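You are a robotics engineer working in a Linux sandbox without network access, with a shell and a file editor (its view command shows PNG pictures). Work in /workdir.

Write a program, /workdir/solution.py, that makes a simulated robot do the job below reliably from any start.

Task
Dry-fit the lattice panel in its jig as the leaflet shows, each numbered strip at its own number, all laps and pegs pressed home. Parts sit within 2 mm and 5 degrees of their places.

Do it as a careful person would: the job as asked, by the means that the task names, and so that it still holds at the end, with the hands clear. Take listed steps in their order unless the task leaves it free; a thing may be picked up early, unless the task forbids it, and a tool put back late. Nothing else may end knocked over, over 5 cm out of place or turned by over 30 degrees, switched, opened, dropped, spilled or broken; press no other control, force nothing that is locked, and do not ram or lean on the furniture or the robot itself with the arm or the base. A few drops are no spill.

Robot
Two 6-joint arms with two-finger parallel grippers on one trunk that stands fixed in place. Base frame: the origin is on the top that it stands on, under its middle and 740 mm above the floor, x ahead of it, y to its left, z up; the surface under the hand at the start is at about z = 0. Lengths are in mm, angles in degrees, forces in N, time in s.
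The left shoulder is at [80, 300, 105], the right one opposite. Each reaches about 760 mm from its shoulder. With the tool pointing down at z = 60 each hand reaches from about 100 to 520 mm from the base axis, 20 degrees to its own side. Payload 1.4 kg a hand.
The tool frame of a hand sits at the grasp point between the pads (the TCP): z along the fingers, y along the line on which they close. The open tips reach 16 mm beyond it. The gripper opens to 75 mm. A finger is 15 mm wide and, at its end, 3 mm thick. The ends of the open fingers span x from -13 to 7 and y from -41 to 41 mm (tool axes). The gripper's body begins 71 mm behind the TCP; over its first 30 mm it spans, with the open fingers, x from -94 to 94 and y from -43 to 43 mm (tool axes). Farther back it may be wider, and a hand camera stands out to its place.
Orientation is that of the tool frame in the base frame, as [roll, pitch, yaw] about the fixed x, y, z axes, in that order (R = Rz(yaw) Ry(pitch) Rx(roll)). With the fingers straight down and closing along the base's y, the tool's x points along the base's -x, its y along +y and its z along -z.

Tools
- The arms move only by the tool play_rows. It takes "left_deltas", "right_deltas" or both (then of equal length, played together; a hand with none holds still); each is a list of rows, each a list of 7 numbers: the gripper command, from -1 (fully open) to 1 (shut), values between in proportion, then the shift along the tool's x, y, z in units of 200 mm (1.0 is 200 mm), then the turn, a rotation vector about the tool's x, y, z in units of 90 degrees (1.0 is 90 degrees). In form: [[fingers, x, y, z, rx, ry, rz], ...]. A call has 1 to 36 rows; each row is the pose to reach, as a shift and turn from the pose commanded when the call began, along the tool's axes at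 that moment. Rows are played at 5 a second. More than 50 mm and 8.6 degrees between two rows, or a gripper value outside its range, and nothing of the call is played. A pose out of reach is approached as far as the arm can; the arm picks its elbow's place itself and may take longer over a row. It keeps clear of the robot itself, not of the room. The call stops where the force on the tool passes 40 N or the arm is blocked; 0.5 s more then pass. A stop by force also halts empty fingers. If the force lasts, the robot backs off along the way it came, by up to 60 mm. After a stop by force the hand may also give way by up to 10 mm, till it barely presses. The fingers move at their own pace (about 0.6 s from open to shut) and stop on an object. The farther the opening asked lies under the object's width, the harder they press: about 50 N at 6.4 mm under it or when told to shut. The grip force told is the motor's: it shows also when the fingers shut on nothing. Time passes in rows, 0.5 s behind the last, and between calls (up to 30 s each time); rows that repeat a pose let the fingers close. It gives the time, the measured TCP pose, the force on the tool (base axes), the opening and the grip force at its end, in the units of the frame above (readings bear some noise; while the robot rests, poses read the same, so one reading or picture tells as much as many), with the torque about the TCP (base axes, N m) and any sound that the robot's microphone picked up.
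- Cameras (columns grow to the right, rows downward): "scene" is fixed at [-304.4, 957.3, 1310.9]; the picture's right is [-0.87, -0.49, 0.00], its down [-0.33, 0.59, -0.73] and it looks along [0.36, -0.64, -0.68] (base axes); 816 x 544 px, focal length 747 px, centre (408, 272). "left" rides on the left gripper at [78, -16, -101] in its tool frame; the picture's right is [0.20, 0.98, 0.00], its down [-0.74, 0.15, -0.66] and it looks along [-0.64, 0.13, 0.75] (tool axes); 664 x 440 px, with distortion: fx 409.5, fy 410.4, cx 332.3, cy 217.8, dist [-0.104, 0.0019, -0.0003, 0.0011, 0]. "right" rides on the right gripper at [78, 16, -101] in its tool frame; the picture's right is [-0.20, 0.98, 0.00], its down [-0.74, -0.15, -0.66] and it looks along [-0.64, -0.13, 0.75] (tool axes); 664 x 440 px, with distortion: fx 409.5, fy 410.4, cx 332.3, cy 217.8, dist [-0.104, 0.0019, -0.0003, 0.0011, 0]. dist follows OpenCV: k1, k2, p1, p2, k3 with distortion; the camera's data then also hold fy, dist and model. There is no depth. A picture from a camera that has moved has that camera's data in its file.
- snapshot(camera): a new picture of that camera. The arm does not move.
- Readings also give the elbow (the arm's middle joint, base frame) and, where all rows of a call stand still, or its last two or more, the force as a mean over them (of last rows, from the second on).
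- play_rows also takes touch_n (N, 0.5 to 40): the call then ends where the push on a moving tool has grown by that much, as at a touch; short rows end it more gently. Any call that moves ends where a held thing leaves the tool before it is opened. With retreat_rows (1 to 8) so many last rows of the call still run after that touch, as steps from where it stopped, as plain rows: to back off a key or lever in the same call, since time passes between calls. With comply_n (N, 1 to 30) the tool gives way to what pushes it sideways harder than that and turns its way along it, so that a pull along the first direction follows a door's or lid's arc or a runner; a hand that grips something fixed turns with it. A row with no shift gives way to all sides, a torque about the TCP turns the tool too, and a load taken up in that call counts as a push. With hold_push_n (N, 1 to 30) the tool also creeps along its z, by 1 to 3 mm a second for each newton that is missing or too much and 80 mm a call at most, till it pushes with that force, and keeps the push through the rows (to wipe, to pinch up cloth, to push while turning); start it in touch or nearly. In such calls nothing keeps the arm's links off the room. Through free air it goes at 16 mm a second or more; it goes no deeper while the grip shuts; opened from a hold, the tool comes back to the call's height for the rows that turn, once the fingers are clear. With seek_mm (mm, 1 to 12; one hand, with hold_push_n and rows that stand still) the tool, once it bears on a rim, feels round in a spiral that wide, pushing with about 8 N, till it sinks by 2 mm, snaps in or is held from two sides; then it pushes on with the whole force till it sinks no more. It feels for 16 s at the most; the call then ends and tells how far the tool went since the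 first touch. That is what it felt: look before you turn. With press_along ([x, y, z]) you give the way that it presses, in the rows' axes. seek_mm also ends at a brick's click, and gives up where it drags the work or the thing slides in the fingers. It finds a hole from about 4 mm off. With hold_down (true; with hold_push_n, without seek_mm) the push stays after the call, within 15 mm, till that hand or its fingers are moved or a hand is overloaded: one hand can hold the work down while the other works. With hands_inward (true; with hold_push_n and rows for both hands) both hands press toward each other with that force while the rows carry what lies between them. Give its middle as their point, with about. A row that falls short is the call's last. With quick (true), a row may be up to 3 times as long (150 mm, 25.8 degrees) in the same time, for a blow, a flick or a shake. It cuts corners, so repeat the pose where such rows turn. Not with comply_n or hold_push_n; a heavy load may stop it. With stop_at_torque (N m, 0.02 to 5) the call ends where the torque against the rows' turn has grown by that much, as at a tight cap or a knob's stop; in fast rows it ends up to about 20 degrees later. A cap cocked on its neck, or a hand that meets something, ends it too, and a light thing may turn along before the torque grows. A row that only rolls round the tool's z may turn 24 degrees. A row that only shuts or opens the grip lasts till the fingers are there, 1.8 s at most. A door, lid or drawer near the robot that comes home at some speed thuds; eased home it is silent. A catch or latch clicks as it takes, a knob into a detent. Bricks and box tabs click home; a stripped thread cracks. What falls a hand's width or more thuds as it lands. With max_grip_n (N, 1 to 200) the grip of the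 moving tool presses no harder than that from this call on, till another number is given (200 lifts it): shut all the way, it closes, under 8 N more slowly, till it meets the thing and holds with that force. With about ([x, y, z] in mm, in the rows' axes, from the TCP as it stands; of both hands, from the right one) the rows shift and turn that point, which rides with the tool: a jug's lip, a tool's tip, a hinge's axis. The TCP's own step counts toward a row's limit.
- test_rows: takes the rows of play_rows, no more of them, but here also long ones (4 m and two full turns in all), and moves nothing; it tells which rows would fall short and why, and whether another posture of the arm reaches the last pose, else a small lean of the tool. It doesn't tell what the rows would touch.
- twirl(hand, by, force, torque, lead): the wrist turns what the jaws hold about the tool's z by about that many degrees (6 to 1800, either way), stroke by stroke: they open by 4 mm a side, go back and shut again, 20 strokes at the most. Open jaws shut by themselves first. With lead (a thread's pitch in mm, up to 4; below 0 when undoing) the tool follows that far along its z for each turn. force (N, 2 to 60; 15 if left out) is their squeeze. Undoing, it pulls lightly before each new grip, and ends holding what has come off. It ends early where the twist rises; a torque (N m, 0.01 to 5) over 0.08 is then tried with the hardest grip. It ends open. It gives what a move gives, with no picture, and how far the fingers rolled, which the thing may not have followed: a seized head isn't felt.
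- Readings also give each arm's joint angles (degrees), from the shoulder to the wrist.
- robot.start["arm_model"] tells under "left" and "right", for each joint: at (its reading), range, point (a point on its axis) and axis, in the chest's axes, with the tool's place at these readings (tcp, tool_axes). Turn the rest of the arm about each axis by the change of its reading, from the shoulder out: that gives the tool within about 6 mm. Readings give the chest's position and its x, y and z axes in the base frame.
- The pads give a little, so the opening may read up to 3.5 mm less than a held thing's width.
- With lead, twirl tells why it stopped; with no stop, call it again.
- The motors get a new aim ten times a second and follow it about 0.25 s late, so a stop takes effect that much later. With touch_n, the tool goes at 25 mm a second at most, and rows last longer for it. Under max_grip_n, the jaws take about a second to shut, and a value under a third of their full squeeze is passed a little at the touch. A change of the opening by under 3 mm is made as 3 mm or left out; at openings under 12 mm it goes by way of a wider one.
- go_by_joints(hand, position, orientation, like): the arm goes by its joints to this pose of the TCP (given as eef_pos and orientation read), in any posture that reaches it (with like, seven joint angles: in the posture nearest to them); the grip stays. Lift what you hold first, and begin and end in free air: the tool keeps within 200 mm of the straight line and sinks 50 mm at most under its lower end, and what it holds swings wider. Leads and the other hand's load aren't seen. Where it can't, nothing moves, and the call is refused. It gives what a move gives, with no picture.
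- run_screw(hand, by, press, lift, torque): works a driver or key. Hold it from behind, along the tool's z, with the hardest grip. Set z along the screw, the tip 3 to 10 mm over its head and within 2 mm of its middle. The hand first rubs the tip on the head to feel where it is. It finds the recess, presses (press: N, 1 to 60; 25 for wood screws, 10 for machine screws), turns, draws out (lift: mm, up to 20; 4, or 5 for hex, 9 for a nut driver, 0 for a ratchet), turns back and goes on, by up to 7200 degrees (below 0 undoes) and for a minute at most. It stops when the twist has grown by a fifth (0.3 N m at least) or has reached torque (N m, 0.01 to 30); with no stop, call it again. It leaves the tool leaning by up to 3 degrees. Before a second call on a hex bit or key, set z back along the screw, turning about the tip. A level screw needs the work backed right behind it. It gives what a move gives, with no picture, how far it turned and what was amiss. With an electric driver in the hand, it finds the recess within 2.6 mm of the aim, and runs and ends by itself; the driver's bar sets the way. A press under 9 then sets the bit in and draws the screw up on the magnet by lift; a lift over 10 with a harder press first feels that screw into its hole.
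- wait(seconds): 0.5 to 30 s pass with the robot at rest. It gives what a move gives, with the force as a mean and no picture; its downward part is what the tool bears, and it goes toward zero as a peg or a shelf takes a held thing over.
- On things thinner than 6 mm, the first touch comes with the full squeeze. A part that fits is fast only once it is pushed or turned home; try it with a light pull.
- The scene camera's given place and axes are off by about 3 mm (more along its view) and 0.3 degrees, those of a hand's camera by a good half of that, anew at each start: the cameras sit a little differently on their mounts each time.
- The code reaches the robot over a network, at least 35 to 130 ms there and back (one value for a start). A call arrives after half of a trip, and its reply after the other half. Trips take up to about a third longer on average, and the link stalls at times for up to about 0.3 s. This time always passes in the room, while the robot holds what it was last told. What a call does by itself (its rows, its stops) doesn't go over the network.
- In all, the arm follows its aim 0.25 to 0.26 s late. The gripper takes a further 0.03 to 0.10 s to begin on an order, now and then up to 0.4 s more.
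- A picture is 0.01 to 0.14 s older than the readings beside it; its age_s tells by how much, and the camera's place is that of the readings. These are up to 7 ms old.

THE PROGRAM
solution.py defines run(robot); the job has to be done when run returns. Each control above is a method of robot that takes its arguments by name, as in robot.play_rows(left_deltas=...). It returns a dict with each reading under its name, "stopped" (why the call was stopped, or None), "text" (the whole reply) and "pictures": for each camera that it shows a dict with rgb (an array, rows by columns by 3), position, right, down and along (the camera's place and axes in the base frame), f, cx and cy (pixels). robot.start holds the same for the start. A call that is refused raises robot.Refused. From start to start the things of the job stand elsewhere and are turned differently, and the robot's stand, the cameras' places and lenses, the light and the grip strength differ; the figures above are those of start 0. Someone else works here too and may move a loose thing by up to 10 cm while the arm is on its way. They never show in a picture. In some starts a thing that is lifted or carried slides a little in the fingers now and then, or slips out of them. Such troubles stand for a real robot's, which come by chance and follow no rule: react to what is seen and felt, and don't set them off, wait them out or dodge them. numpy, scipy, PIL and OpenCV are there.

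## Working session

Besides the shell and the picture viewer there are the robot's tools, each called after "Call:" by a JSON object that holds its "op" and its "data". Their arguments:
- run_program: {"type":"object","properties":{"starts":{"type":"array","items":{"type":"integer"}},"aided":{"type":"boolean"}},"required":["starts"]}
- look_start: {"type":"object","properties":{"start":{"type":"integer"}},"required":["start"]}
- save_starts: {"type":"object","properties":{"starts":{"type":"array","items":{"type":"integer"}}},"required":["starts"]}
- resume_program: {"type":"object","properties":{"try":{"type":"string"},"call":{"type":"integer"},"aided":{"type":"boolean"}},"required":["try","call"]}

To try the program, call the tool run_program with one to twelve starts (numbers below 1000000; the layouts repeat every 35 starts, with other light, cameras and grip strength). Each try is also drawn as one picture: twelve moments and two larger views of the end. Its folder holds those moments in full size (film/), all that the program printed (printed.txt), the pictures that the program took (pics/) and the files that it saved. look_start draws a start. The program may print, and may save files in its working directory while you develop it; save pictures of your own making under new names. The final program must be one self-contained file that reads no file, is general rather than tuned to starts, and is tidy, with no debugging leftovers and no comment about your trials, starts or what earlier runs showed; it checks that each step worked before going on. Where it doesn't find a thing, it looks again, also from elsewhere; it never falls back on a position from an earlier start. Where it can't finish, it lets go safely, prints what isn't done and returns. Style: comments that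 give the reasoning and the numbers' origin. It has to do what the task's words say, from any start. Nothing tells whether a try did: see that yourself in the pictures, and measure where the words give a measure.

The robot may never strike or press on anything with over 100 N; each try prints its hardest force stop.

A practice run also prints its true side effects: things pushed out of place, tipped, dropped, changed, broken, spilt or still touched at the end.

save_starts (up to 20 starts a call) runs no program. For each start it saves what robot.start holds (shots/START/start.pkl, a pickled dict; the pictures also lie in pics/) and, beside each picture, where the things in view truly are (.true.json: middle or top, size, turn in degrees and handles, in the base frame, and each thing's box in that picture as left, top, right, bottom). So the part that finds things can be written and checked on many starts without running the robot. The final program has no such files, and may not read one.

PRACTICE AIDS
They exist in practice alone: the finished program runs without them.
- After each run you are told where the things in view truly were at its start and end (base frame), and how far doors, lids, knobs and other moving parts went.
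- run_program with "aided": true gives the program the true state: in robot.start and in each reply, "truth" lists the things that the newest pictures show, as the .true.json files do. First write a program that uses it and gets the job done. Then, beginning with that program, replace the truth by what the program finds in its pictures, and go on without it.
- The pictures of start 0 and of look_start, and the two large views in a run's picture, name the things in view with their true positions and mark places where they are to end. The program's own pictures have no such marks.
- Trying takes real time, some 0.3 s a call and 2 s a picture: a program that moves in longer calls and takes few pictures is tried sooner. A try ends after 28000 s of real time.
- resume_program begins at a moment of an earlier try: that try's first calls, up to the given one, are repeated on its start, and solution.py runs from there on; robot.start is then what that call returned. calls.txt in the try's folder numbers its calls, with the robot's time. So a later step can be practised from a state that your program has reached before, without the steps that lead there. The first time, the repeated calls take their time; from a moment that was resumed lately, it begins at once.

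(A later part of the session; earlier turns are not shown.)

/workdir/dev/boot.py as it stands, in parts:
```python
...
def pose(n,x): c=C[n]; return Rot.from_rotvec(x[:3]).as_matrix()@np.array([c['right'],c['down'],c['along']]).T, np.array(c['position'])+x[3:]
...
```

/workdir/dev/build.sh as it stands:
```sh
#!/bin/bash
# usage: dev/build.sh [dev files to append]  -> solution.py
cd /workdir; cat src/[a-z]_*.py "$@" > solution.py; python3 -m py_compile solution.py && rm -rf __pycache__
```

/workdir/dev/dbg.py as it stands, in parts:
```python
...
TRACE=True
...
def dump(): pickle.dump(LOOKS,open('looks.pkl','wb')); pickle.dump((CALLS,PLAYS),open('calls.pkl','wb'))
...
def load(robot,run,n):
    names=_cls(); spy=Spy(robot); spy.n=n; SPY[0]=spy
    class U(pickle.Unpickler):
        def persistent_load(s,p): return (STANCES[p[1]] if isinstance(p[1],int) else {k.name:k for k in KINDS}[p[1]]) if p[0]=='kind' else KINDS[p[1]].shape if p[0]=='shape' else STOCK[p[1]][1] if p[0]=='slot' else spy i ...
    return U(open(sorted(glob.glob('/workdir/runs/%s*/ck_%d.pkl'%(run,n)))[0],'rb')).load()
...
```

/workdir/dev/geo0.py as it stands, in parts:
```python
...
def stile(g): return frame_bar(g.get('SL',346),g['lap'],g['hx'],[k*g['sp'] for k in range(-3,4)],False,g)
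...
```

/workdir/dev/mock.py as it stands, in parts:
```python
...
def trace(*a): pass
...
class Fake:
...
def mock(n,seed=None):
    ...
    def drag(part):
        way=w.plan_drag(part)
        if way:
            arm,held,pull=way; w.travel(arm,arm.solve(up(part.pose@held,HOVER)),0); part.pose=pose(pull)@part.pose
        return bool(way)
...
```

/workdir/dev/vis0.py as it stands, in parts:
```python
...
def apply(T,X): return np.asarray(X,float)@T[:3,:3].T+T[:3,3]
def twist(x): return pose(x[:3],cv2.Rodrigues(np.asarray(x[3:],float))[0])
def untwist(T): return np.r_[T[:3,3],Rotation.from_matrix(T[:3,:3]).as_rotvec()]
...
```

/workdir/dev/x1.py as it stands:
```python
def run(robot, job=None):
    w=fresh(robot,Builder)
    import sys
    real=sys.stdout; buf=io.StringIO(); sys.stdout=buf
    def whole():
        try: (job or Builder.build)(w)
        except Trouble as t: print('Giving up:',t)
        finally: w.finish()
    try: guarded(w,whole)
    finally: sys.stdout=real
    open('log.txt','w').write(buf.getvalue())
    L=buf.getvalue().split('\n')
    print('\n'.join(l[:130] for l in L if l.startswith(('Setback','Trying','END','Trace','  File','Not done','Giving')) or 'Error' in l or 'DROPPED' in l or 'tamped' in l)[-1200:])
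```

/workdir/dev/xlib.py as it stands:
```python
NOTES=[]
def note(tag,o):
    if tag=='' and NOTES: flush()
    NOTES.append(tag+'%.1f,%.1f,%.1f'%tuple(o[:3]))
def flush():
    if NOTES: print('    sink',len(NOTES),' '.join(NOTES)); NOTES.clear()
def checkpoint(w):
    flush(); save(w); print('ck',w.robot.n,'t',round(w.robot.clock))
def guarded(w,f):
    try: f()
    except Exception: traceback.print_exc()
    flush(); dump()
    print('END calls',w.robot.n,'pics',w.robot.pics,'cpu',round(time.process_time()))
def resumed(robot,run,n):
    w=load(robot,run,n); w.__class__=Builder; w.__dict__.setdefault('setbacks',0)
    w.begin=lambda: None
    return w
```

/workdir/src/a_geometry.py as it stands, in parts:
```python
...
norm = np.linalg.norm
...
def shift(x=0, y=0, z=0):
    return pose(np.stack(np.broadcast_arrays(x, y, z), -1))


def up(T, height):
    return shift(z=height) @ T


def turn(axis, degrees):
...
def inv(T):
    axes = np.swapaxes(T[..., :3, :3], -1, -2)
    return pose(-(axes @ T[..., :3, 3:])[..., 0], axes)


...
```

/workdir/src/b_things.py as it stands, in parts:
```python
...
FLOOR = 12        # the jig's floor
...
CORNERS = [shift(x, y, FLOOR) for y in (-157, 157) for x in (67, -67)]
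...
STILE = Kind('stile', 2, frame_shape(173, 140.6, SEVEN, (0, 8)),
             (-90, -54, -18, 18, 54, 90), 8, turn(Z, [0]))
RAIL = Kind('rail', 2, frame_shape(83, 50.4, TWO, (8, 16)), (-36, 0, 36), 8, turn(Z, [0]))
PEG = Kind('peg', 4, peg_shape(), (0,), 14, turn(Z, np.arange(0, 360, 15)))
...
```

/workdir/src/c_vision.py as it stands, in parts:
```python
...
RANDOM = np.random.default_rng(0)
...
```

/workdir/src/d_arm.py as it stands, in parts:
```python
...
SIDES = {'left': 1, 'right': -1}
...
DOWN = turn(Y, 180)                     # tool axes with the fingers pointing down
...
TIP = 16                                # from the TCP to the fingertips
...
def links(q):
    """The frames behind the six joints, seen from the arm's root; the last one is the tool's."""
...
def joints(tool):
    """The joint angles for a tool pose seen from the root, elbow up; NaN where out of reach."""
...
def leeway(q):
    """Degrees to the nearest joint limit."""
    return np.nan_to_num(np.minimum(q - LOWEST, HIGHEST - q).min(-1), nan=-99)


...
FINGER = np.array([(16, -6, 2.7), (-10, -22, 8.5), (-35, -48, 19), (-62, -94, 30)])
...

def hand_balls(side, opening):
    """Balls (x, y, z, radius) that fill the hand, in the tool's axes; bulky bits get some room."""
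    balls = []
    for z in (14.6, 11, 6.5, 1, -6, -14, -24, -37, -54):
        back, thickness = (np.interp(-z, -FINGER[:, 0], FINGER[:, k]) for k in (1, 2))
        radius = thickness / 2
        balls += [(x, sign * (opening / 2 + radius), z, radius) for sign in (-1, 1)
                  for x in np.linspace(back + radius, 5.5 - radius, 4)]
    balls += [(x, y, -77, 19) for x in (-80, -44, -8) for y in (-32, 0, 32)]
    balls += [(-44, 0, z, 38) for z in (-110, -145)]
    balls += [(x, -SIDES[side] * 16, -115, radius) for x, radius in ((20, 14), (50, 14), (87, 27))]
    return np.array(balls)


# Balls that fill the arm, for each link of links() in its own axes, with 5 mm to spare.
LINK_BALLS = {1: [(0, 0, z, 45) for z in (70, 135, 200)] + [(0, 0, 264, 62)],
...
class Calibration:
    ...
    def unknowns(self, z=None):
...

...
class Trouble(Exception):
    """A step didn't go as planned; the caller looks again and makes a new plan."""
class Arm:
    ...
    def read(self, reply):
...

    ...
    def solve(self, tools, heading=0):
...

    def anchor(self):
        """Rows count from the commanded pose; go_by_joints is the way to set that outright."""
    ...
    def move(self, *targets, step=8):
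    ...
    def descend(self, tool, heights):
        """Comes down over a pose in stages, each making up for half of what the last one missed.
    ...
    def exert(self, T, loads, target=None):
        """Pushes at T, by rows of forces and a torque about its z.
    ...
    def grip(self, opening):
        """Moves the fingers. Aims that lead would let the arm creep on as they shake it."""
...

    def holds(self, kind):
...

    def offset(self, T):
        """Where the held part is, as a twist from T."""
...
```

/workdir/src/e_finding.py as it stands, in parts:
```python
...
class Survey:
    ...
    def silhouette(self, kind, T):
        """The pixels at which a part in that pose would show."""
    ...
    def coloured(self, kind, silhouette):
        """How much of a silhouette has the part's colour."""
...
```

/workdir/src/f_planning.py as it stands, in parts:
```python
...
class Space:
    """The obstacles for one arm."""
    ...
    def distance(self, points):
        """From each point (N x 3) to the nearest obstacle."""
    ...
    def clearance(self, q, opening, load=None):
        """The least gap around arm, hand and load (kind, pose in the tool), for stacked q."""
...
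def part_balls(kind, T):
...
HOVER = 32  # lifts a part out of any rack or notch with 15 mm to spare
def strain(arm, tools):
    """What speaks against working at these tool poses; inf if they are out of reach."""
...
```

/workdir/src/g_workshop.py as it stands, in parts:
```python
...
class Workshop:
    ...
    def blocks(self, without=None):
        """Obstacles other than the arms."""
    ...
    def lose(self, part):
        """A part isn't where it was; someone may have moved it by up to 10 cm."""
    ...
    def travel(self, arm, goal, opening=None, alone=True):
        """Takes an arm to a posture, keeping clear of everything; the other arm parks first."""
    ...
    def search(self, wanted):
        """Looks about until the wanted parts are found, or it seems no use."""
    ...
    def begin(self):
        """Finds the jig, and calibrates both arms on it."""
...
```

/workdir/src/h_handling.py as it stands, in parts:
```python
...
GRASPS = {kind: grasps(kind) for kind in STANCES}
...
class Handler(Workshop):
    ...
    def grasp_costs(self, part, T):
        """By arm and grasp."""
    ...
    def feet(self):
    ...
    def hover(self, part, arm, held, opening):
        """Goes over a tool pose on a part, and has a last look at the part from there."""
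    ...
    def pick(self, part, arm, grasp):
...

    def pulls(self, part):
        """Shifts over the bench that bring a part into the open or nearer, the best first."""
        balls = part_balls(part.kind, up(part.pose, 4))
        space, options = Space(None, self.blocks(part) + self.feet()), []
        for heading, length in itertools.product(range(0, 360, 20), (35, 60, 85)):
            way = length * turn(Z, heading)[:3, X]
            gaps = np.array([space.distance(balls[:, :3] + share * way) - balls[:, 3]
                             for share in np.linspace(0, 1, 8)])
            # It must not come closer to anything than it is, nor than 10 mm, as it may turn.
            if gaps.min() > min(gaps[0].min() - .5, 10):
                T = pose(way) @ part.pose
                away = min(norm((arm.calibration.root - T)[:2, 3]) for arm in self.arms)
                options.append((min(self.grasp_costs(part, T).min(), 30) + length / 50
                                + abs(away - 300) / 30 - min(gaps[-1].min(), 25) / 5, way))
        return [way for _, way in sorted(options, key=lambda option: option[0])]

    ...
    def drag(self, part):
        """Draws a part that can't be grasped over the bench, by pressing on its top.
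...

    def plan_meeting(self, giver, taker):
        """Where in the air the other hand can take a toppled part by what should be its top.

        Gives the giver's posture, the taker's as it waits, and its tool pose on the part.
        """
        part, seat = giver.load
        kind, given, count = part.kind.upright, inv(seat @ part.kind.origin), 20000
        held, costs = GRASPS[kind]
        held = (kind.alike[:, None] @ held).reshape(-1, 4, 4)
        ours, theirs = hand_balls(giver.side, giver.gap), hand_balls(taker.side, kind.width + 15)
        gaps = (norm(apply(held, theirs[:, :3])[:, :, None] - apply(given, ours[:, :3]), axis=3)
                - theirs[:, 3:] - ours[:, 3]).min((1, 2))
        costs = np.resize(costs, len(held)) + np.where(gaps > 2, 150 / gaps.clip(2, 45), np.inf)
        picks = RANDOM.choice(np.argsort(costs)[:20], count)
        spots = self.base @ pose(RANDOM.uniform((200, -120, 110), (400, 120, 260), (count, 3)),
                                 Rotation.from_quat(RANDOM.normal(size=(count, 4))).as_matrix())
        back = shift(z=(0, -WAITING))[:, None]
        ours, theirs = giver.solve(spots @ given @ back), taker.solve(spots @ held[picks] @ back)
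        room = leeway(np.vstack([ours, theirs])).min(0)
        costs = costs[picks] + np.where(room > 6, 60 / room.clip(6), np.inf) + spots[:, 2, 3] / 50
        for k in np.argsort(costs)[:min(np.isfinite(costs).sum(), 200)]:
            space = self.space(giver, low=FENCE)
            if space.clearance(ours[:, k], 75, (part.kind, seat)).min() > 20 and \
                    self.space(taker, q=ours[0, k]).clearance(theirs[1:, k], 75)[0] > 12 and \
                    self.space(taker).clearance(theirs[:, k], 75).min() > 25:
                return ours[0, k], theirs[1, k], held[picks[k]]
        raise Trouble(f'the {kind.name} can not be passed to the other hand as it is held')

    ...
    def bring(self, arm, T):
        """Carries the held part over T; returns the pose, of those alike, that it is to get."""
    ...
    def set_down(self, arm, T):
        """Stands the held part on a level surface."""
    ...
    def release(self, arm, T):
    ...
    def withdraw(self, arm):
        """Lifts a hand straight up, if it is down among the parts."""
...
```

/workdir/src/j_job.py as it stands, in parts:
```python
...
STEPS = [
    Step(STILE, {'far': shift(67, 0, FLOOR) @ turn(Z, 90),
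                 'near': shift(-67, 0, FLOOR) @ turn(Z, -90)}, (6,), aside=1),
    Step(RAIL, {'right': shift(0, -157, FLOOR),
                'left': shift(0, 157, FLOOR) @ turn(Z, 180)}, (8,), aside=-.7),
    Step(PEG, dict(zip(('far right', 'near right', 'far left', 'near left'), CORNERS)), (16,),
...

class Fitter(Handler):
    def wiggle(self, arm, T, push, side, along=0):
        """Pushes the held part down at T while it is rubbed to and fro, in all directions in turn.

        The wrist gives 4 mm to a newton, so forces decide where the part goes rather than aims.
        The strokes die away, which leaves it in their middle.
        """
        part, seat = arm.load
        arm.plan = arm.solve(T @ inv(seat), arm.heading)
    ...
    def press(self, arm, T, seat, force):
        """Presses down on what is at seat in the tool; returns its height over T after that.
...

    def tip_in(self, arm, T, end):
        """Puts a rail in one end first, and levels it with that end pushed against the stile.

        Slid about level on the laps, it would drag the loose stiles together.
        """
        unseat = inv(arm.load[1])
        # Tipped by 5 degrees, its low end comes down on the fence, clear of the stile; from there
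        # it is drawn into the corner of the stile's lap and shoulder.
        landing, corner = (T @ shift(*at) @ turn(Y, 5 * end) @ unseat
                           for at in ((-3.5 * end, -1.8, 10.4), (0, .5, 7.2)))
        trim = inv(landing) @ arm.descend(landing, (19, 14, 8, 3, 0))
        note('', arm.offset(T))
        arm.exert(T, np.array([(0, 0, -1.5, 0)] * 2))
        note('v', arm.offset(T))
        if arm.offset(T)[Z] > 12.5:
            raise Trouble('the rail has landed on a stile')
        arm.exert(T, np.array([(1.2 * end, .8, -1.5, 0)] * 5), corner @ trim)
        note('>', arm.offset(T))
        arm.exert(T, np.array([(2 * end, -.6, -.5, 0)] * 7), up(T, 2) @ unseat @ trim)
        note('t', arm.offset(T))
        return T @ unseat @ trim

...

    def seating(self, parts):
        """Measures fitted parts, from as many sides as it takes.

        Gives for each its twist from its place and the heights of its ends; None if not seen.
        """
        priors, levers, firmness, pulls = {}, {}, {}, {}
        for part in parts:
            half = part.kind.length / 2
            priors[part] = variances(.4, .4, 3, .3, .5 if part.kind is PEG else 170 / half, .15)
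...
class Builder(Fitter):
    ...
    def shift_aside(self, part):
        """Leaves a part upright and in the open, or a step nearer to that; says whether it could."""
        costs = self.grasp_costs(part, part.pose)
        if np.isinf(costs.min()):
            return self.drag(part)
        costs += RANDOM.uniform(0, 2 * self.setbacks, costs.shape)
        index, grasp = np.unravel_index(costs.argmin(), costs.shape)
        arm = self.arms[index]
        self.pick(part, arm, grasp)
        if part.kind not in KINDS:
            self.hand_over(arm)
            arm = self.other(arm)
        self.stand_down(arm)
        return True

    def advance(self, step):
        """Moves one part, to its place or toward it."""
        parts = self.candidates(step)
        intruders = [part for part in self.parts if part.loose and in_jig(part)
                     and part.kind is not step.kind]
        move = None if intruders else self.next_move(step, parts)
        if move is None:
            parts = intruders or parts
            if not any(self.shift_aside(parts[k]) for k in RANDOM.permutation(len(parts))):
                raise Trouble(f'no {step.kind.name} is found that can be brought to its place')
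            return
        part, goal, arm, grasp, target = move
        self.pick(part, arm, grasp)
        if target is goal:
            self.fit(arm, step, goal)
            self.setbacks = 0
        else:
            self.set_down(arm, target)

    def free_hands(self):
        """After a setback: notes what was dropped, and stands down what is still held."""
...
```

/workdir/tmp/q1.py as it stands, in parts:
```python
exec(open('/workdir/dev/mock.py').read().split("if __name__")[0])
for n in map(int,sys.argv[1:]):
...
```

View /workdir/tmp/a.png

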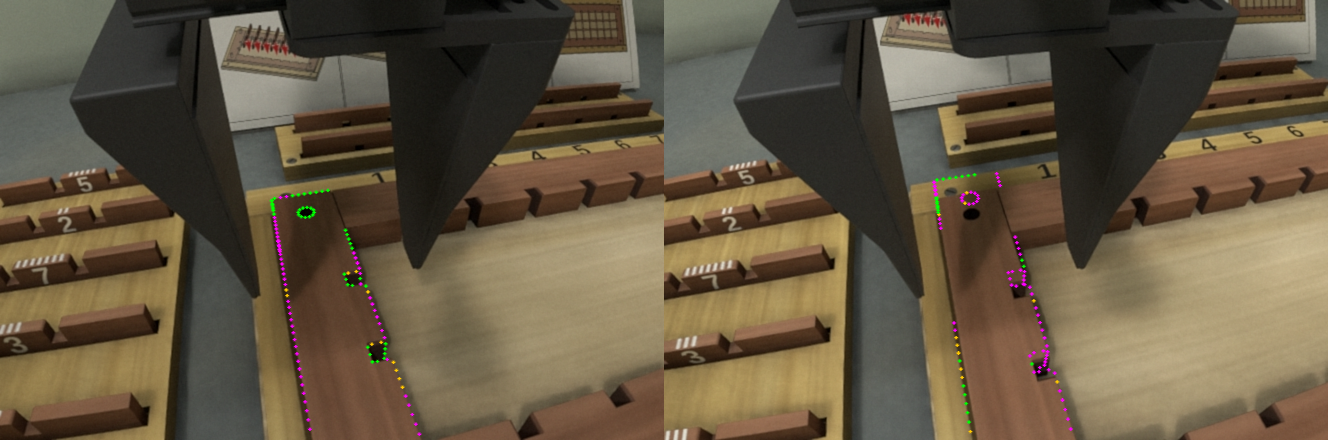

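```bash
cd /workdir && python3 - <<'EOF'
p='src/e_finding.py'; s=open(p).read()
s=s.replace("""        if fit.share < share or fit.count < count \\
                or self.coloured(kind, self.silhouette(kind, T)) < .6:
            return None
""","""        if fit.count < count or fit.share < .7 * share or \\
                self.coloured(kind, self.silhouette(kind, T)) < (.6 if fit.share > share else .95):
            return None
""")
open(p,'w').write(s)

p='src/h_handling.py'; s=open(p).read()
a=s.index("    def pulls("); b=s.index("    def plan_meeting(")
s=s[:a]+'''    def shoves(self, part):
        """Shifts, in a part's axes, that bring it into the open or nearer; the best first."""
        balls = part_balls(part.kind, shift(z=4))
        space, options = Space(None, self.blocks(part) + self.feet()), []
        headings = [0, 180] + [side * heading for side in (-1, 1) for heading in range(60, 121, 15)]
        for heading, length in itertools.product(headings, (30, 55, 80, 105)):
            way = length * turn(Z, heading)[:3, X]
            gaps = np.array([space.distance(apply(part.pose, balls[:, :3] + share * way))
                             for share in np.linspace(0, 1, 9)]) - balls[:, 3]
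            # It must not come closer to anything than it is, nor than 12 mm, as it may turn.
            if gaps.min() > min(gaps[0].min() - 1, 12):
                T = part.pose @ pose(way)
                away = min(norm((arm.calibration.root - T)[:2, 3]) for arm in self.arms)
                options.append((min(self.grasp_costs(part, T).min(), 30) + length / 30
                                + abs(away - 300) / 20 - min(gaps[-1].min(), 30) / 5, way))
        return [way for _, way in sorted(options, key=lambda option: option[0])]

    def plan_shove(self, part):
        """The arm, the tool pose beside the part and the shift for a shove; None if there is none.

        Shut fingers need room on one side only, and may lean any way, which adds reach.
        """
        kind, count = part.kind, 8000
        yaw, tilt, lean = (RANDOM.uniform(-span, span, count) for span in (180, 52, 38))
        hands, fingers = turn(Z, yaw) @ turn(X, tilt) @ DOWN @ turn(Y, lean), finger_balls(0)
        tips = apply(hands, list(itertools.product((-6, 5.5), (-2.7, 2.7), [TIP])))
        hands = pose((0, 0, 2) - tips[np.arange(count), tips[..., 2].argmin(1)]) @ hands
        for way in self.shoves(part)[:8]:
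            unit, options = way / norm(way), []
            rim = .5 / np.abs(unit[:2] / (kind.length, kind.width)).max()
            held = pose(-np.outer(rim + RANDOM.uniform(4, 34, count), unit)) @ hands
            gaps = Space(None, kind.shape.blocks).distance(np.vstack(apply(held, fingers[:, :3])))
            close = np.abs((gaps.reshape(count, -1) - fingers[:, 3]).min(1) - 5.5) < 2.5
            tools = part.pose @ pose(np.outer((0, .5, 1), way + 5 * unit))[:, None] @ held[close]
            for arm in self.arms:
                costs, q = strain(arm, tools)
                costs = costs.max(0) + (lean[close] / 20) ** 2 + (tilt[close] / 20) ** 2
                space = self.space(arm, part)
                options += itertools.islice(
                    ((costs[k], arm, held[close][k], way) for k in np.argsort(costs)[:60]
                     if np.isfinite(costs[k]) and space.clearance(q[:, k], 0).min() > 1), 1)
            if options:
                return min(options, key=lambda option: option[0])[1:]
        return None

    def shove(self, part):
        """Pushes a part that can't be grasped where it is; says whether there was a way to."""
        plan = self.plan_shove(part)
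        if plan:
            arm, held, way = plan
            trace('shove', untwist(part.pose), untwist(held), way)
            self.hover(part, arm, held, 0)
            held = inv(part.pose) @ arm.descend(part.pose @ held, (22, 10, 0))
            part.pose = part.pose @ pose(way)
            past = part.pose @ pose(5 * way / norm(way)) @ held
            self.lose(part)  # how far it turns isn't known, so it is looked for anew
            arm.move(past, step=4)
            arm.move(past @ inv(held) @ pose(-8 * way / norm(way)) @ held)
            arm.move(up(arm.planned, HOVER), step=6)
        return bool(plan)

'''+s[b:]
open(p,'w').write(s)

p='src/d_arm.py'; s=open(p).read()
a=s.index("def hand_balls("); b=s.index("# Balls that fill the arm")
s=s[:a]+'''def finger_balls(opening):
    """Balls (x, y, z, radius) that fill the fingers, in the tool's axes."""
    balls = []
    for z in (14.6, 11, 6.5, 1, -6, -14, -24, -37, -54):
        back, thickness = (np.interp(-z, -FINGER[:, 0], FINGER[:, k]) for k in (1, 2))
        radius = thickness / 2
        balls += [(x, sign * (opening / 2 + radius), z, radius) for sign in (-1, 1)
                  for x in np.linspace(back + radius, 5.5 - radius, 4)]
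    return np.array(balls)


def hand_balls(side, opening):
    """The same for the whole hand with its camera; the bulky bits get some room."""
    balls = [(x, y, -77, 19) for x in (-80, -44, -8) for y in (-32, 0, 32)]
    balls += [(-44, 0, z, 38) for z in (-110, -145)]
    balls += [(x, -SIDES[side] * 16, -115, radius) for x, radius in ((20, 14), (50, 14), (87, 27))]
    return np.vstack([finger_balls(opening), balls])


'''+s[b:]
open(p,'w').write(s)

p='src/j_job.py'; s=open(p).read()
a=s.index("    def tip_in("); b=s.index("    def seating(")
s=s[:a]+'''    def tip_in(self, arm, T, attempt):
        """Puts a rail in one end first, and levels it with that end pushed against the stile.

        Slid about level on the laps, it would drag the loose stiles together. In case they have
        moved, further attempts take the ends in turn and begin farther in.
        """
        unseat, ends = inv(arm.load[1]), np.array([-1, 1])
        room = leeway(arm.solve(up(T, 29) @ turn(Y, 5 * ends) @ unseat))
        end = ends[room.argmin() if attempt % 2 and room.min() > 1 else room.argmax()]
        # The high end is turned 1 mm toward the fence, whose chamfer leads it in.
        T = T @ shift(y=-.5) @ turn(Z, .5 * end)
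        # Tipped by 5 degrees, the low end comes down on the fence, clear of the stile; from there
        # it is drawn into the corner of the stile's lap and shoulder.
        landing, corner = (T @ shift(*at) @ turn(Y, 5 * end) @ unseat
                           for at in ((-(4 + 3 * attempt) * end, -1.7, 10.4), (0, .3, 7.2)))
        trim = inv(landing) @ arm.descend(landing, (19, 14, 8, 3, 0))
        note('', arm.offset(T))
        arm.exert(T, np.array([(0, 0, -1.5, 0)] * 2))
        if arm.offset(T)[Z] > 12.5:
            raise Trouble('the rail has landed on a stile')
        arm.exert(T, np.array([(1.2 * end, .4, -1.5, 0)] * (5 + attempt)), corner @ trim)
        note('>', arm.offset(T))
        arm.exert(T, np.array([(2 * end, -.8, -.5, .05 * end)] * 7), up(T, 2) @ unseat @ trim)
        note('t', arm.offset(T))
        for side in (1.5, 2, 2.5):
            if (height := arm.offset(T)[Z]) > 4.7:
                self.wiggle(arm, up(T, height), 3, side, end)
                note('~', arm.offset(T))
        if arm.offset(T)[Z] > 4.7:
            raise Trouble('the rail has caught on a stile')

    def sink(self, arm, step, T):
        """Works the held part down, ledge by ledge."""
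        seat, centre = arm.load[1], np.zeros(2)
        tool = arm.descend(T @ inv(seat), step.ledges[0] + np.array([10, 6, 3]))
        note('', arm.offset(T))
        for ledge in (*step.ledges, 0):
            # On a ledge the height reads up to 2 mm low; 4.5 mm beyond it the push is about 4 N.
            passed = max(ledge - 3.3, 3)
            if arm.offset(T)[Z] > passed:
                arm.move(up(tool, max(ledge - 4.5, -1.5)), step=2.5)
                note('v', arm.offset(T))
            stuck = 0
            while (height := arm.offset(T)[Z]) > passed:
                if stuck == 9:
                    raise Trouble(f'the {step.kind.name} is stuck {height:.0f} mm over its place')
                self.wiggle(arm, T @ shift(*centre, height), 3, 1.5 + .5 * stuck)
                note('~', arm.offset(T))
                centre = (centre - .4 * arm.offset(T)[:2]).clip(-4, 4)
                if step.kind is PEG or stuck in (4, 7):
                    self.press(arm, T, seat, min(step.firm, 20 + stuck))
                    note('p', arm.offset(T))
                stuck += arm.offset(T)[Z] > height - 1.2

    def press_home(self, arm, step, T):
        for _ in range(3):
            height = self.press(arm, T, arm.load[1], step.firm)
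            note('P', arm.offset(T))
            if height < 1.2:
                return
            self.wiggle(arm, up(T, height), 5, 3)
        raise Trouble(f'the {step.kind.name} does not go home')

    def fit(self, arm, step, place):
        """Fits the held part and lets go of it. If it sticks, it is lifted and offered again."""
        part, _ = arm.load
        for attempt in range(4):
            T = self.bring(arm, place)
            try:
                if step.kind is RAIL:
                    self.tip_in(arm, T @ shift(y=step.aside), attempt)
                else:
                    self.sink(arm, step, T @ shift(y=step.aside))
                self.press_home(arm, step, T)
                break
            except Trouble as trouble:
                if arm.adrift or not arm.holds(part.kind):
                    raise
                # Pulling on a peg that has begun to bind would lift the rail; and what is nearly
                # home may only sit low in the fingers. The inspection sees to both.
                if arm.offset(T)[Z] < (13 if part.kind is PEG else 3):
                    break
                if attempt == 3:
                    raise
                print(f'Trying again, as {trouble}.')
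                self.withdraw(arm)
        if step.kind is STILE:  # against its fence, which leaves the most room for the rails
            arm.exert(T, np.array([(0, -3, -1, 0)] * 3))
        part.fitted = True
        self.release(arm, T)

'''+s[b:]
s=s.replace("(8,), aside=-.7)","(8,), aside=-.3)")
s=s.replace("return self.drag(part)","return self.shove(part)")
s=s.replace("""            parts = intruders or parts
            if not any(self.shift_aside(parts[k]) for k in RANDOM.permutation(len(parts))):
""","""            awkward = intruders or [part for part in parts if part.kind is not step.kind
                                    or np.isinf(self.grasp_costs(part, part.pose).min())]
            awkward += [part for part in self.parts if part.loose and part not in awkward
                        and any(crowds(part, each) for each in awkward)]
            if not any(self.shift_aside(part) for part in awkward):
""")
s=s.replace('''class Fitter(Handler):''','''def crowds(part, other):
    ours, theirs = (part_balls(each.kind, each.pose) for each in (part, other))
    return (norm(ours[:, None, :3] - theirs[:, :3], axis=2) - ours[:, 3:] - theirs[:, 3]).min() < 20


class Fitter(Handler):''')
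open(p,'w').write(s)
p='dev/mock.py'; s=open(p).read()
s=s.replace("w.plan_drag","w.plan_shove").replace("part.pose=pose(pull)@part.pose","part.pose=part.pose@pose(pull); print('shove',untwist(held),pull)").replace("w.drag","w.shove")
open(p,'w').write(s)
p='dev/dbg.py'; s=open(p).read()
s=s.replace("NOTES.append(tag+'%.1f,%.1f,%.1f'%tuple(o[:3]))","NOTES.append(tag+'%.1f,%.1f,%.1f'%tuple(o[:3])+('/%.1f'%o[5] if tag in '>t' else ''))")
open(p,'w').write(s)
EOF
cat > tmp/q5.py <<'EOF'
exec(open('/workdir/dev/mock.py').read().split("if __name__")[0])
for seed in (0,1,2):
    w=mock(23,seed); arm=w.arms[1]; p=[p for p in w.parts if p.kind is PEG][0]
    held=GRASPS[PEG][0]; tools=CORNERS[1]@PEG.alike[:,None]@held
    q=arm.solve(np.stack([tools,up(tools,36)])); room=leeway(q).min(0); sp=w.space(arm,p)
    print(seed,arm.calibration.unknowns()[1],(CORNERS[1]-arm.calibration.root)[:2,3])
    rows=[]
    for i,j in zip(*np.nonzero(room>-3)):
        rows.append((sp.clearance(q[1,i,j][None],28)[0],sp.clearance(arm.solve(up(tools[i,j],6))[None],17)[0],room[i,j],i*15,j*10-20,*q[0,i,j]))
    print(np.array(sorted(rows,key=lambda r:-min(r[0]-5,r[2]-3))[:4]).round(1))
EOF
export OMP_NUM_THREADS=1; python3 tmp/q5.py; (timeout 500 python3 dev/mock.py 0 2 4 > tmp/o1.txt 2>&1 & timeout 500 python3 dev/mock.py 7 17 29 > tmp/o2.txt 2>&1; wait); cat tmp/o1.txt tmp/o2.txt
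```

```text
0 [-0.78 -0.1   0.63  2.99 -3.02  3.63] [ 89.46 -40.66]
[[ 13.8  13.   13.2 285.  -10.  -45.2 -21.4 140.6  65.7   7.9 -32.5]
 [ 12.9  12.2  10.9 270.  -20.  -57.1 -14.1 139.9  67.6  13.7 -34.4]
 [ 17.6  17.5  10.8 285.  -20.  -49.4 -10.7 137.3  67.9  11.4 -27.3]
 [ 12.5   3.7  15.9 300.    0.  -34.5 -30.3 143.1  63.3   3.  -28.6]]
1 [-0.62 -1.32  0.13  0.22 -2.95 -1.64] [ 69.45 -34.88]
[[ -1.8 -10.3   8.2 300.  -10.  -42.2 -23.5 142.5  70.7   5.4 -15.8]
 [ -1.8   2.    6.  285.  -20.  -53.7 -14.2 140.8  72.5   9.7 -18.3]
 [ -3.2 -10.7   6.1 300.  -20.  -45.  -12.  139.2  72.5   7.5 -12.4]
 [ -5.   -7.2   9.9 300.    0.  -37.7 -35.3 145.8  69.7   2.3 -20.5]]
2 [-0.2   0.69 -0.9  -0.84  0.58  4.32] [ 77.61 -42.82]
[[ 10.1   5.9   7.2 285.  -20.  -53.4 -12.1 140.8  71.3   6.6 -24.7]
 [  5.8   6.    9.4 285.  -10.  -49.5 -23.4 144.2  69.3   3.6 -29.5]
 [  5.    6.4   7.2 270.  -20.  -61.5 -15.2 143.   71.2   8.8 -31.3]
 [  0.6  -3.7   8.9 270.  -10.  -56.2 -26.2 145.8  69.9   4.9 -37.7]]
shove [ 10.68  28.51  18.61   8.98 165.36  30.2 ] [ -27.18 -101.42    0.  ]
0 (310, -185) 17s stil:stop rail:stop DRAG cros:stop cros:stop
shove [ -12.48   29.04   18.4    -2.9  -167.61  -36.49] [  27.18 -101.42    0.  ]
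2 (310, -185) 11s DRAG
shove [  -0.69   22.51   18.44 -157.68  -35.32   -0.21] [ 20.71 -77.27   0.  ]
4 (310, 115) 11s rail:stop rail:stop DRAG
shove [ -20.67   29.63   18.85 -168.59  -22.12   14.35] [ 52.5  -90.93   0.  ]
7 (310, -85) 25s stil:stop DRAG peg:stop
shove [  -5.55  -36.28   15.61  -20.26 -164.37   68.73] [ 27.18 101.42   0.  ]
shove [ -13.7   -31.31   18.52    7.57 -174.59   24.63] [ 27.18 101.42   0.  ]
17 (310, -185) 15s rail:stop !!no free way for the right arm DRAG DRAG cros:stop
shove [  -2.93   28.67   18.67   -3.1  -166.15  -32.87] [   0. -105.    0.]
29 (260, -135) 26s rail:stop DRAG peg:stop
```

```bash
cd /workdir && cat > tmp/q6.py <<'EOF'
exec(open('/workdir/dev/mock.py').read().split("if __name__")[0])
exec(open('/workdir/dev/dbg.py').read()); TRACE=False
def lastck(run): return max(int(f.split('_')[-1][:-4]) for f in glob.glob('/workdir/runs/%s/ck_*.pkl'%run))
EOF
cat > tmp/q7.py <<'EOF'
exec(open('/workdir/tmp/q6.py').read())
for run in ('027_start23','027_start21'):
    w=load(Fake(23),run,lastck(run)); arm=w.arms[1]; p=[p for p in w.parts if p.kind is PEG and not p.fitted][0]
    held=[]
    for lean in range(-40,41,5):
        tool=DOWN@turn(Y,-lean); tips=apply(tool,[(-6,0,TIP),(5.5,0,TIP)]); m=tips[:,0].mean()+tool[0,2]/tool[2,2]*7
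        held.append(shift(-m,0,35-14-tips[:,2].min())@tool)
    tools=CORNERS[1]@PEG.alike[:,None]@np.array(held)
    q=arm.solve(np.stack([tools,up(tools,36)])); room=leeway(q).min(0); sp=w.space(arm,p)
    print(arm.calibration.unknowns()[1],(CORNERS[1]-arm.calibration.root)[:2,3], w.grasp_costs(p,CORNERS[1]), p.pose is not None and w.grasp_costs(p,p.pose))
    rows=[]
    for i,j in zip(*np.nonzero(room>0)):
        rows.append((sp.clearance(q[1,i,j][None],28)[0],sp.clearance(arm.solve(up(tools[i,j],6))[None],17)[0],sp.clearance(q[0,i,j][None],17)[0],room[i,j],i*15,j*5-40,*q[0,i,j]))
    print(np.array(sorted(rows,key=lambda r:-min(r[0]-5,r[1]-5,r[3]-3))[:5]).round(1))
C,P=pickle.load(open('runs/029_start22/calls.pkl','rb'))
for pl in P:
    if 58<=pl['n']<=62:
        q=pl['aims'][[0,-1]]; fr=links(q); hand=hand_balls('right',31)
        out=[]
        for frame,zs,r in ((fr[0],(-105,0),42),(fr[1],(0,264),48)):
            local=apply(inv(frame)@fr[5],hand[:,:3]); local[...,2]-=local[...,2].clip(*zs); g=norm(local,axis=2)-hand[:,3]-r; out.append((g.min(1),hand[g[0].argmin()]))
        print(pl['n'],q[0],out)
EOF
python3 tmp/q7.py
```

```text
[ 0.13  0.07  0.83  2.86 -0.   -3.32] [ 67.86 -39.57] [[inf inf inf inf inf inf inf]
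 [inf inf inf inf inf inf inf]] [[1.4  0.97 0.68 0.7  1.01 1.66 3.26]
 [ inf  inf  inf  inf  inf  inf 2.29]]
[[  0.4   4.2   3.5   5.2 270.  -40.  -69.9   5.6 136.2  73.3  12.4 -13. ]
 [ -0.2   5.9   5.    6.  270.  -35.  -68.8   0.2 137.4  72.4  11.6 -14.9]
 [ -0.4   0.2  -1.2   8.5 285.  -20.  -55.5 -13.4 139.2  70.1   6.1 -15.6]
 [  0.5  -0.8  -2.    7.5 285.  -25.  -56.9  -7.9 137.7  71.    7.1 -13.7]
 [ -1.3   7.    5.    6.8 270.  -30.  -67.6  -5.3 138.7  71.6  10.6 -16.9]]
[-0.3   0.54  0.54  0.45  0.57  1.83] [ 78.33 -42.62] [[ inf  inf  inf  inf  inf  inf  inf]
 [4.01 7.29  inf  inf  inf  inf  inf]] [[1.38 0.96 0.67 0.7  1.02 1.65 3.29]
 [ inf  inf  inf  inf  inf  inf 2.29]]
[[  9.8   8.7   7.4   7.4 285.  -20.  -52.6 -11.3 138.3  71.2   6.  -23.2]
 [  8.2   9.9   8.5   8.5 285.  -15.  -50.8 -16.7 139.9  70.2   4.6 -25.4]
 [ 10.8   7.8   6.7   6.2 285.  -25.  -54.1  -5.8 136.7  72.4   7.2 -21.2]
 [  8.6  16.4  16.1   5.6 270.  -30.  -64.4  -3.7 137.8  72.9  10.9 -24.8]
 [  7.2  12.5  11.5   6.5 270.  -25.  -62.7  -9.1 139.2  71.9   9.6 -27.3]]
58 [ 44.15 -35.   140.73  68.93   9.94  43.62] [(array([26.61, 21.84]), array([  87.,   16., -115.,   27.])), (array([5.13, 2.93]), array([  87.,   16., -115.,   27.]))]
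59 [ 44.01 -33.91 143.14  66.21   9.94  43.73] [(array([20.51, 16.87]), array([  87.,   16., -115.,   27.])), (array([2.37, 0.81]), array([  87.,   16., -115.,   27.]))]
60 [ 43.45 -34.1  145.4   63.41   9.96  43.82] [(array([15.29, 13.83]), array([  87.,   16., -115.,   27.])), (array([ 0.07, -0.63]), array([  87.,   16., -115.,   27.]))]
61 [ 43.26 -33.56 146.38  62.35   9.95  43.91] [(array([13.54, 13.15]), array([  87.,   16., -115.,   27.])), (array([-0.77, -0.9 ]), array([  87.,   16., -115.,   27.]))]
62 [ 44.11 -34.85 146.83  62.52   9.7   42.95] [(array([10.82,  5.96]), array([  87.,   16., -115.,   27.])), (array([-3.16, -7.96]), array([  87.,   16., -115.,   27.]))]
```

```bash
cd /workdir && grep -n "test_rows" dev/*.py | head -5; cat > dev/x7.py <<'EOF'
_run2=_run
def selfgap(q,opening=8):
    fr=links(q); hand=hand_balls('right',opening); out=[]
    for frame,zs,r in ((fr[0],(-105,0),42),(fr[1],(0,264),48)):
        local=apply(inv(frame)@fr[5],hand[:,:3]); local[...,2]-=local[...,2].clip(*zs); out.append((norm(local,axis=2)-hand[:,3]-r).min(1))
    return np.minimum(*out)
def probe(w):
    arm=w.arms[1]; n=20000; w.travel(arm,joints(shift(230,-60,0)@DOWN),8); arm.anchor(); arm.grip(8)
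    tools=shift(RANDOM.uniform(55,150,n),0,RANDOM.uniform(35,90,n)-105)@turn(Z,RANDOM.uniform(-130,130,n))@DOWN@turn(Y,RANDOM.uniform(-20,40,n))
    q=joints(tools); q=q[leeway(q)>2]; g=selfgap(q); q=q[(g<12)&(g>-25)][:400]; res=[]
    for each in q:
        t=untwist(inv(links(arm.aim)[-1])@links(each)[-1])
        rep=w.robot.r.test_rows(right_deltas=[[1-8/37.5,*t[:3]/200,*t[3:]/90]]); res.append((each,rep['text']))
    pickle.dump(res,open('probe.pkl','wb'))
def foot2(w):
    w.search([p for p in w.parts if p.kind in (STILE,RAIL)])
    goal=shift(10,0,FLOOR)@turn(Z,-90)
    for _ in range(5):
        try:
            w.free_hands()
            (c,arm,grasp,target),p=min(((w.plan(p,goal),p) for p in w.parts if p.kind is STILE and p.loose),key=lambda m:m[0][0])
            w.pick(p,arm,grasp); w.set_down(arm,target)
            if target is goal: break
        except Trouble as t: print('Setback',t); w.setbacks+=1
    arm=w.arms[0]; place=STEPS[0].places['near']
    c=w.grasp_costs(p,p.pose)[0]+w.grasp_costs(p,place)[0]; trace('left',c.min(),(w.arms[1].calibration.root)[:2,3])
    w.pick(p,arm,c.argmin()); T=w.bring(arm,goal)
    tool=arm.descend(T@inv(arm.load[1]),(20,10,4,1))
    for x in [-20,-40]+list(range(-48,-78,-4)):
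        arm.move(shift(x,0,1)@tool,step=2); trace('foot',x+10,(arm.tool@arm.load[1])[:3,3],arm.offset(T)[3:],arm.force)
        if (arm.tool@arm.load[1])[0,3]-(x+10)>9: break
    w.release(arm,T@twist(arm.offset(T)*(1,1,0,0,0,1)))
def job(w):
    w.begin(); x,y=inv(w.base)[:2,3]
    if x<180: probe(w); foot2(w)
    else: frame(w)
def run(robot): _run2(robot,job)
EOF
dev/build.sh dev/dbg.py dev/xlib.py dev/x1.py dev/x6.py dev/x7.py
```

```text
dev/x3.py:10:            try: return robot.test_rows(**{arm.side+'_deltas':rows.tolist()})
```

Call:
{"op": "run_program", "data": {"starts": [22,2,4]}}

```text
start 22: the program ran to its end; ended at 279 s after 495 calls; force stops 0; side effects: none; picture: runs/030_start22/film.png
truly, at the start (base frame, mm): frame stile middle [98.0, -470.0, 8.0], turned 8.0 degrees; frame rail middle [141.0, -711.0, 8.0], turned -157.0 degrees; frame stile middle [243.0, -565.0, 8.0], turned 8.0 degrees; numbered cross strip middle [-92.0, 25.0, 9.0], turned -72.0 degrees; numbered cross strip middle [103.0, 55.0, 16.0], turned -90.0 degrees; numbered cross strip middle [144.0, 55.0, 16.0], turned -90.0 degrees; numbered cross strip middle [185.0, 55.0, 16.0], turned -90.0 degrees; numbered cross strip middle [226.0, 55.0, 16.0], turned -90.0 degrees; numbered cross strip middle [267.0, 55.0, 16.0], turned -90.0 degrees; numbered cross strip middle [308.0, 55.0, 16.0], turned -90.0 degrees; long notched strip middle [283.0, -200.0, 9.0], turned 92.0 degrees; long notched strip middle [349.0, -235.0, 16.0], turned -90.0 degrees; corner peg middle [117.0, 170.0, 23.0], turned -90.0 degrees; corner peg middle [162.0, 170.0, 23.0], turned -90.0 degrees; corner peg middle [207.0, 170.0, 23.0], turned -90.0 degrees; corner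 peg middle [252.0, 170.0, 23.0], turned -90.0 degrees
truly, at the end (base frame, mm): frame stile middle [111.0, -239.0, 23.0], turned -90.0 degrees; frame rail middle [141.0, -711.0, 8.0], turned -157.0 degrees; frame stile middle [243.0, -565.0, 8.0], turned 8.0 degrees; frame rail middle [359.0, -704.0, 8.0], turned -34.0 degrees; numbered cross strip middle [-92.0, 25.0, 9.0], turned -72.0 degrees; numbered cross strip middle [144.0, 55.0, 16.0], turned -90.0 degrees; numbered cross strip middle [185.0, 55.0, 16.0], turned -90.0 degrees; numbered cross strip middle [226.0, 55.0, 16.0], turned -90.0 degrees; numbered cross strip middle [267.0, 55.0, 16.0], turned -90.0 degrees; numbered cross strip middle [308.0, 55.0, 16.0], turned -90.0 degrees; long notched strip middle [283.0, -200.0, 9.0], turned 92.0 degrees; long notched strip middle [349.0, -235.0, 16.0], turned -90.0 degrees; corner peg middle [162.0, 170.0, 23.0], turned -90.0 degrees; corner peg middle [207.0, 170.0, 23.0], turned -90.0 degrees; corner peg middle [252.0, 170.0, 23.0], turned -90.0 degrees; star knob middle [210.0, 428.0, 12.0], turned -90.0 degrees
Not done: stile (far), stile (near), rail (right), rail (left), peg (far right), peg (near right), peg (far left), peg (near left)
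END calls 95 pics 22 cpu 18

start 2: the program ran to its end; ended at 828 s after 358 calls; force stops 0; side effects: none; picture: runs/030_start2/film.png
truly, at the start (base frame, mm): frame stile middle [250.0, -419.0, 8.0], turned 1.0 degrees; frame rail middle [316.0, -583.0, 8.0], turned 27.0 degrees; frame stile middle [372.0, -472.0, 8.0], turned 0.0 degrees; frame rail middle [567.0, -577.0, 8.0], turned -131.0 degrees; numbered cross strip middle [128.0, 120.0, 9.0], turned -46.0 degrees; numbered cross strip middle [253.0, 105.0, 16.0], turned -90.0 degrees; numbered cross strip middle [294.0, 105.0, 16.0], turned -90.0 degrees; numbered cross strip middle [335.0, 105.0, 16.0], turned -90.0 degrees; numbered cross strip middle [376.0, 105.0, 16.0], turned -90.0 degrees; numbered cross strip middle [417.0, 105.0, 16.0], turned -90.0 degrees; numbered cross strip middle [458.0, 105.0, 16.0], turned -90.0 degrees; long notched strip middle [461.0, -185.0, 16.0], turned -90.0 degrees; long notched strip middle [499.0, -185.0, 16.0], turned -90.0 degrees; corner peg middle [267.0, 220.0, 23.0], turned -90.0 degrees; corner peg middle [312.0, 220.0, 23.0], turned -90.0 degrees; corner peg middle [357.0, 220.0, 23.0], turned -90.0 degrees
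truly, at the end (base frame, mm): frame stile middle [377.0, -185.0, 20.0], turned 90.0 degrees; frame rail middle [309.0, -342.0, 20.0], turned 0.0 degrees; frame stile middle [243.0, -185.0, 20.0], turned -90.0 degrees; frame rail middle [310.0, -28.0, 20.0], turned -180.0 degrees; numbered cross strip middle [128.0, 120.0, 9.0], turned -46.0 degrees; numbered cross strip middle [253.0, 105.0, 16.0], turned -90.0 degrees; numbered cross strip middle [294.0, 105.0, 16.0], turned -90.0 degrees; numbered cross strip middle [335.0, 105.0, 16.0], turned -90.0 degrees; numbered cross strip middle [376.0, 105.0, 16.0], turned -90.0 degrees; numbered cross strip middle [417.0, 105.0, 16.0], turned -90.0 degrees; numbered cross strip middle [458.0, 105.0, 16.0], turned -90.0 degrees; long notched strip middle [461.0, -185.0, 16.0], turned -90.0 degrees; long notched strip middle [499.0, -185.0, 16.0], turned -90.0 degrees; corner peg middle [267.0, 220.0, 23.0], turned -90.0 degrees; corner peg middle [312.0, 220.0, 23.0], turned -90.0 degrees; corner peg middle [357.0, 220.0, 23.0], turned -90.0 degrees
Not done: peg (far right), peg (near right), peg (far left), peg (near left), cross strip (1), cross strip (2), cross strip (3), c
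END calls 358 pics 73 cpu 43

start 4: the program ran to its end; ended at 824 s after 368 calls; force stops 0; side effects: none; picture: runs/030_start4/film.png
truly, at the start (base frame, mm): frame stile middle [170.0, -106.0, 8.0], turned -2.0 degrees; frame rail middle [228.0, -333.0, 8.0], turned 129.0 degrees; frame stile middle [298.0, -176.0, 8.0], turned -176.0 degrees; frame rail middle [381.0, -292.0, 8.0], turned 137.0 degrees; numbered cross strip middle [126.0, 455.0, 9.0], turned 129.0 degrees; numbered cross strip middle [253.0, 405.0, 16.0], turned -90.0 degrees; numbered cross strip middle [294.0, 405.0, 16.0], turned -90.0 degrees; numbered cross strip middle [335.0, 405.0, 16.0], turned -90.0 degrees; numbered cross strip middle [376.0, 405.0, 16.0], turned -90.0 degrees; numbered cross strip middle [417.0, 405.0, 16.0], turned -90.0 degrees; numbered cross strip middle [590.0, 442.0, 9.0], turned -89.0 degrees; long notched strip middle [461.0, 115.0, 16.0], turned -90.0 degrees; long notched strip middle [499.0, 115.0, 16.0], turned -90.0 degrees; corner peg middle [267.0, 520.0, 23.0], turned -90.0 degrees; corner peg middle [312.0, 520.0, 23.0], turned -90.0 degrees; corner peg middle [357.0, 520.0, 23.0], turned -90.0 degrees
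truly, at the end (base frame, mm): frame stile middle [377.0, 115.0, 20.0], turned 90.0 degrees; frame rail middle [310.0, -42.0, 20.0], turned 0.0 degrees; frame stile middle [243.0, 115.0, 20.0], turned -90.0 degrees; frame rail middle [311.0, 272.0, 20.0], turned 180.0 degrees; numbered cross strip middle [126.0, 455.0, 9.0], turned 129.0 degrees; numbered cross strip middle [253.0, 405.0, 16.0], turned -90.0 degrees; numbered cross strip middle [294.0, 405.0, 16.0], turned -90.0 degrees; numbered cross strip middle [335.0, 405.0, 16.0], turned -90.0 degrees; numbered cross strip middle [376.0, 405.0, 16.0], turned -90.0 degrees; numbered cross strip middle [417.0, 405.0, 16.0], turned -90.0 degrees; numbered cross strip middle [590.0, 442.0, 9.0], turned -89.0 degrees; long notched strip middle [461.0, 115.0, 16.0], turned -90.0 degrees; long notched strip middle [499.0, 115.0, 16.0], turned -90.0 degrees; corner peg middle [267.0, 520.0, 23.0], turned -90.0 degrees; corner peg middle [312.0, 520.0, 23.0], turned -90.0 degrees; corner peg middle [357.0, 520.0, 23.0], turned -90.0 degrees
Not done: peg (far right), peg (near right), peg (far left), peg (near left), cross strip (1), cross strip (2), cross strip (3), c
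END calls 368 pics 66 cpu 37
```

```bash
cd /workdir && grep "foot\|left\|Setback" runs/030_start22/log.txt | sed 's/  */ /g' | cut -c1-120; for s in 2 4; do grep "shove\|sink\|look" runs/030_start$s/log.txt | sed 's/  */ /g' | cut -c1-200; done; python3 - <<'EOF'
import pickle,collections,re
R=pickle.load(open('/workdir/runs/030_start22/probe.pkl','rb'))
print(collections.Counter(re.sub(r'[\d.]+','#',t)[:200] for q,t in R).most_common(6))
EOF
```

```text
 63 left 7.74 [-105.36 -61.22]
 80 foot -10 [-2.86 -1.12 13.95] [ 0.58 -0.12 1.02] [ 0.7 -0.7 0.4]
 81 foot -30 [-26.72 -3.6 14.51] [ 0.76 -0.32 0.31] [ 1.1 -1.4 -0.5]
 82 foot -38 [-35.3 -3.45 14.27] [ 0.66 -0.35 0.39] [ 0.7 0.7 -1.4]
 83 foot -42 [-38.99 -3.31 14.59] [ 0.73 -0.53 0.31] [ 1.1 -0.2 -1.3]
 84 foot -46 [-44.03 -3.82 14.94] [ 0.46 -0.59 0.22] [-0.2 -2. -0.6]
 85 foot -50 [-47.23 -3.61 14.77] [ 0.59 -0.58 0.27] [ 0.3 -2.2 -1.3]
 86 foot -54 [-49.6 -3.74 14.75] [ 0.38 -0.65 0.51] [ 1. -0.1 -0.1]
 87 foot -58 [-50.15 -3.82 15.26] [ 0.84 -0.56 0.66] [1.5 0. 0.8]
 88 foot -62 [-49.92 -4.25 15.31] [ 1.55 -0.59 0.96] [ 2.7 -0.9 1.7]
Not done: stile (far), stile (near), rail (right), rail (left), peg (far right), peg (near right), peg (far left), peg (
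 sink 4 0.8,0.0,9.1 v0.3,0.8,2.5 P0.3,2.1,2.1 P-1.2,1.4,-0.3
 sink 3 0.1,0.3,8.6 v-0.1,-0.8,2.7 P0.3,-0.3,0.1
 sink 7 4.3,-2.1,11.1 >-1.6,-0.9,8.4 t-2.8,-0.5,5.3 ~-3.1,-0.4,2.3 P-0.8,-0.4,1.8 P-1.4,-1.1,1.4 P-0.8,0.1,1.0
 148 shove [ 258.74 -393.15 0.72 0.28 -0.35 -131.05] [ -13.06 32.18 18.34 -2.91 -165.65 -38.78] [ 27.18 -101.42 0. ]
 sink 4 -4.3,-2.5,10.8 >0.3,1.3,5.9 t1.9,-0.6,2.5 P0.4,0.2,0.0
 sink 4 3.4,-1.7,10.1 >-2.2,1.4,6.7 t-3.1,0.6,2.5 P-1.9,0.4,0.7
 sink 4 -4.7,-2.1,9.9 >1.2,1.2,5.8 t3.2,-0.6,2.4 P0.6,0.3,0.1
 sink 4 4.3,-1.7,10.2 >-2.1,0.5,6.7 t-3.2,-0.3,2.4 P-1.8,-0.1,0.4
 sink 4 -4.4,-1.8,10.6 >1.5,1.2,4.9 t3.3,-0.8,1.9 P0.9,-0.4,0.3
 339 look right [ 0.14 0.16 -0.74 -0.12 -0.14 -0.04] 0.41 459
 sink 4 -0.2,0.4,7.7 v-0.6,-0.0,3.3 ~-0.1,1.0,0.1 P0.6,1.9,-0.6
 sink 4 0.2,-0.8,10.2 v0.6,0.6,2.3 P0.6,1.2,1.8 P1.4,1.0,0.0
 sink 4 3.7,-2.0,10.0 >-1.1,0.2,7.5 t-3.0,-0.5,2.8 P-0.6,-0.5,-0.1
 sink 4 -4.1,-1.6,10.6 >1.1,0.4,6.2 t2.7,0.8,2.7 P-0.0,0.7,-0.3
 sink 6 -3.5,-1.9,10.1 >0.9,-2.1,9.7 t2.6,-3.2,5.7 ~1.7,-2.3,5.8 ~1.9,1.6,3.4 P-0.2,1.0,-0.2
 sink 4 3.7,-1.9,11.0 >-1.6,0.1,7.6 t-3.7,-0.9,3.6 P-1.5,-0.6,0.2
 sink 7 -5.2,-2.5,10.3 >1.3,-1.9,9.4 t2.4,-2.5,5.6 ~1.7,-1.6,5.7 ~1.1,-1.0,5.9 ~1.6,0.2,3.6 P-0.4,0.8,-0.1
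 sink 4 4.4,-1.4,11.0 >-1.8,1.0,7.7 t-3.5,-0.4,2.5 P-0.7,-0.5,0.3
[('every row is in reach', 272), ("right hand would fall short: row # (row #: the arm would meet the robot's body; short by # mm and # degrees; no clear posture reaches the last pose from here)", 33), ("right hand would fall short: row # (row #: the arm would meet the robot's body; short by # mm and # degrees; no clear posture reaches the last pose from here; it does with the tool turned by [#, #, #]", 31), ("right hand would fall short: row # (row #: the arm would meet the robot's body; short by # mm and # degrees; no clear posture reaches the last pose from here; it does with the tool turned by [-#, #, #", 29), ("right hand would fall short: row # (row #: the arm would meet the robot's body; short by # mm and # degrees; no clear posture reaches the last pose from here; it does with the tool turned by [-#, #, -", 27), ("right hand would fall short: row # (row #: the arm would meet the robot's body; short by # mm and # degrees; no clear posture reaches the last pose from here; it does with the tool turned by [#, #, -#", 6)]
```

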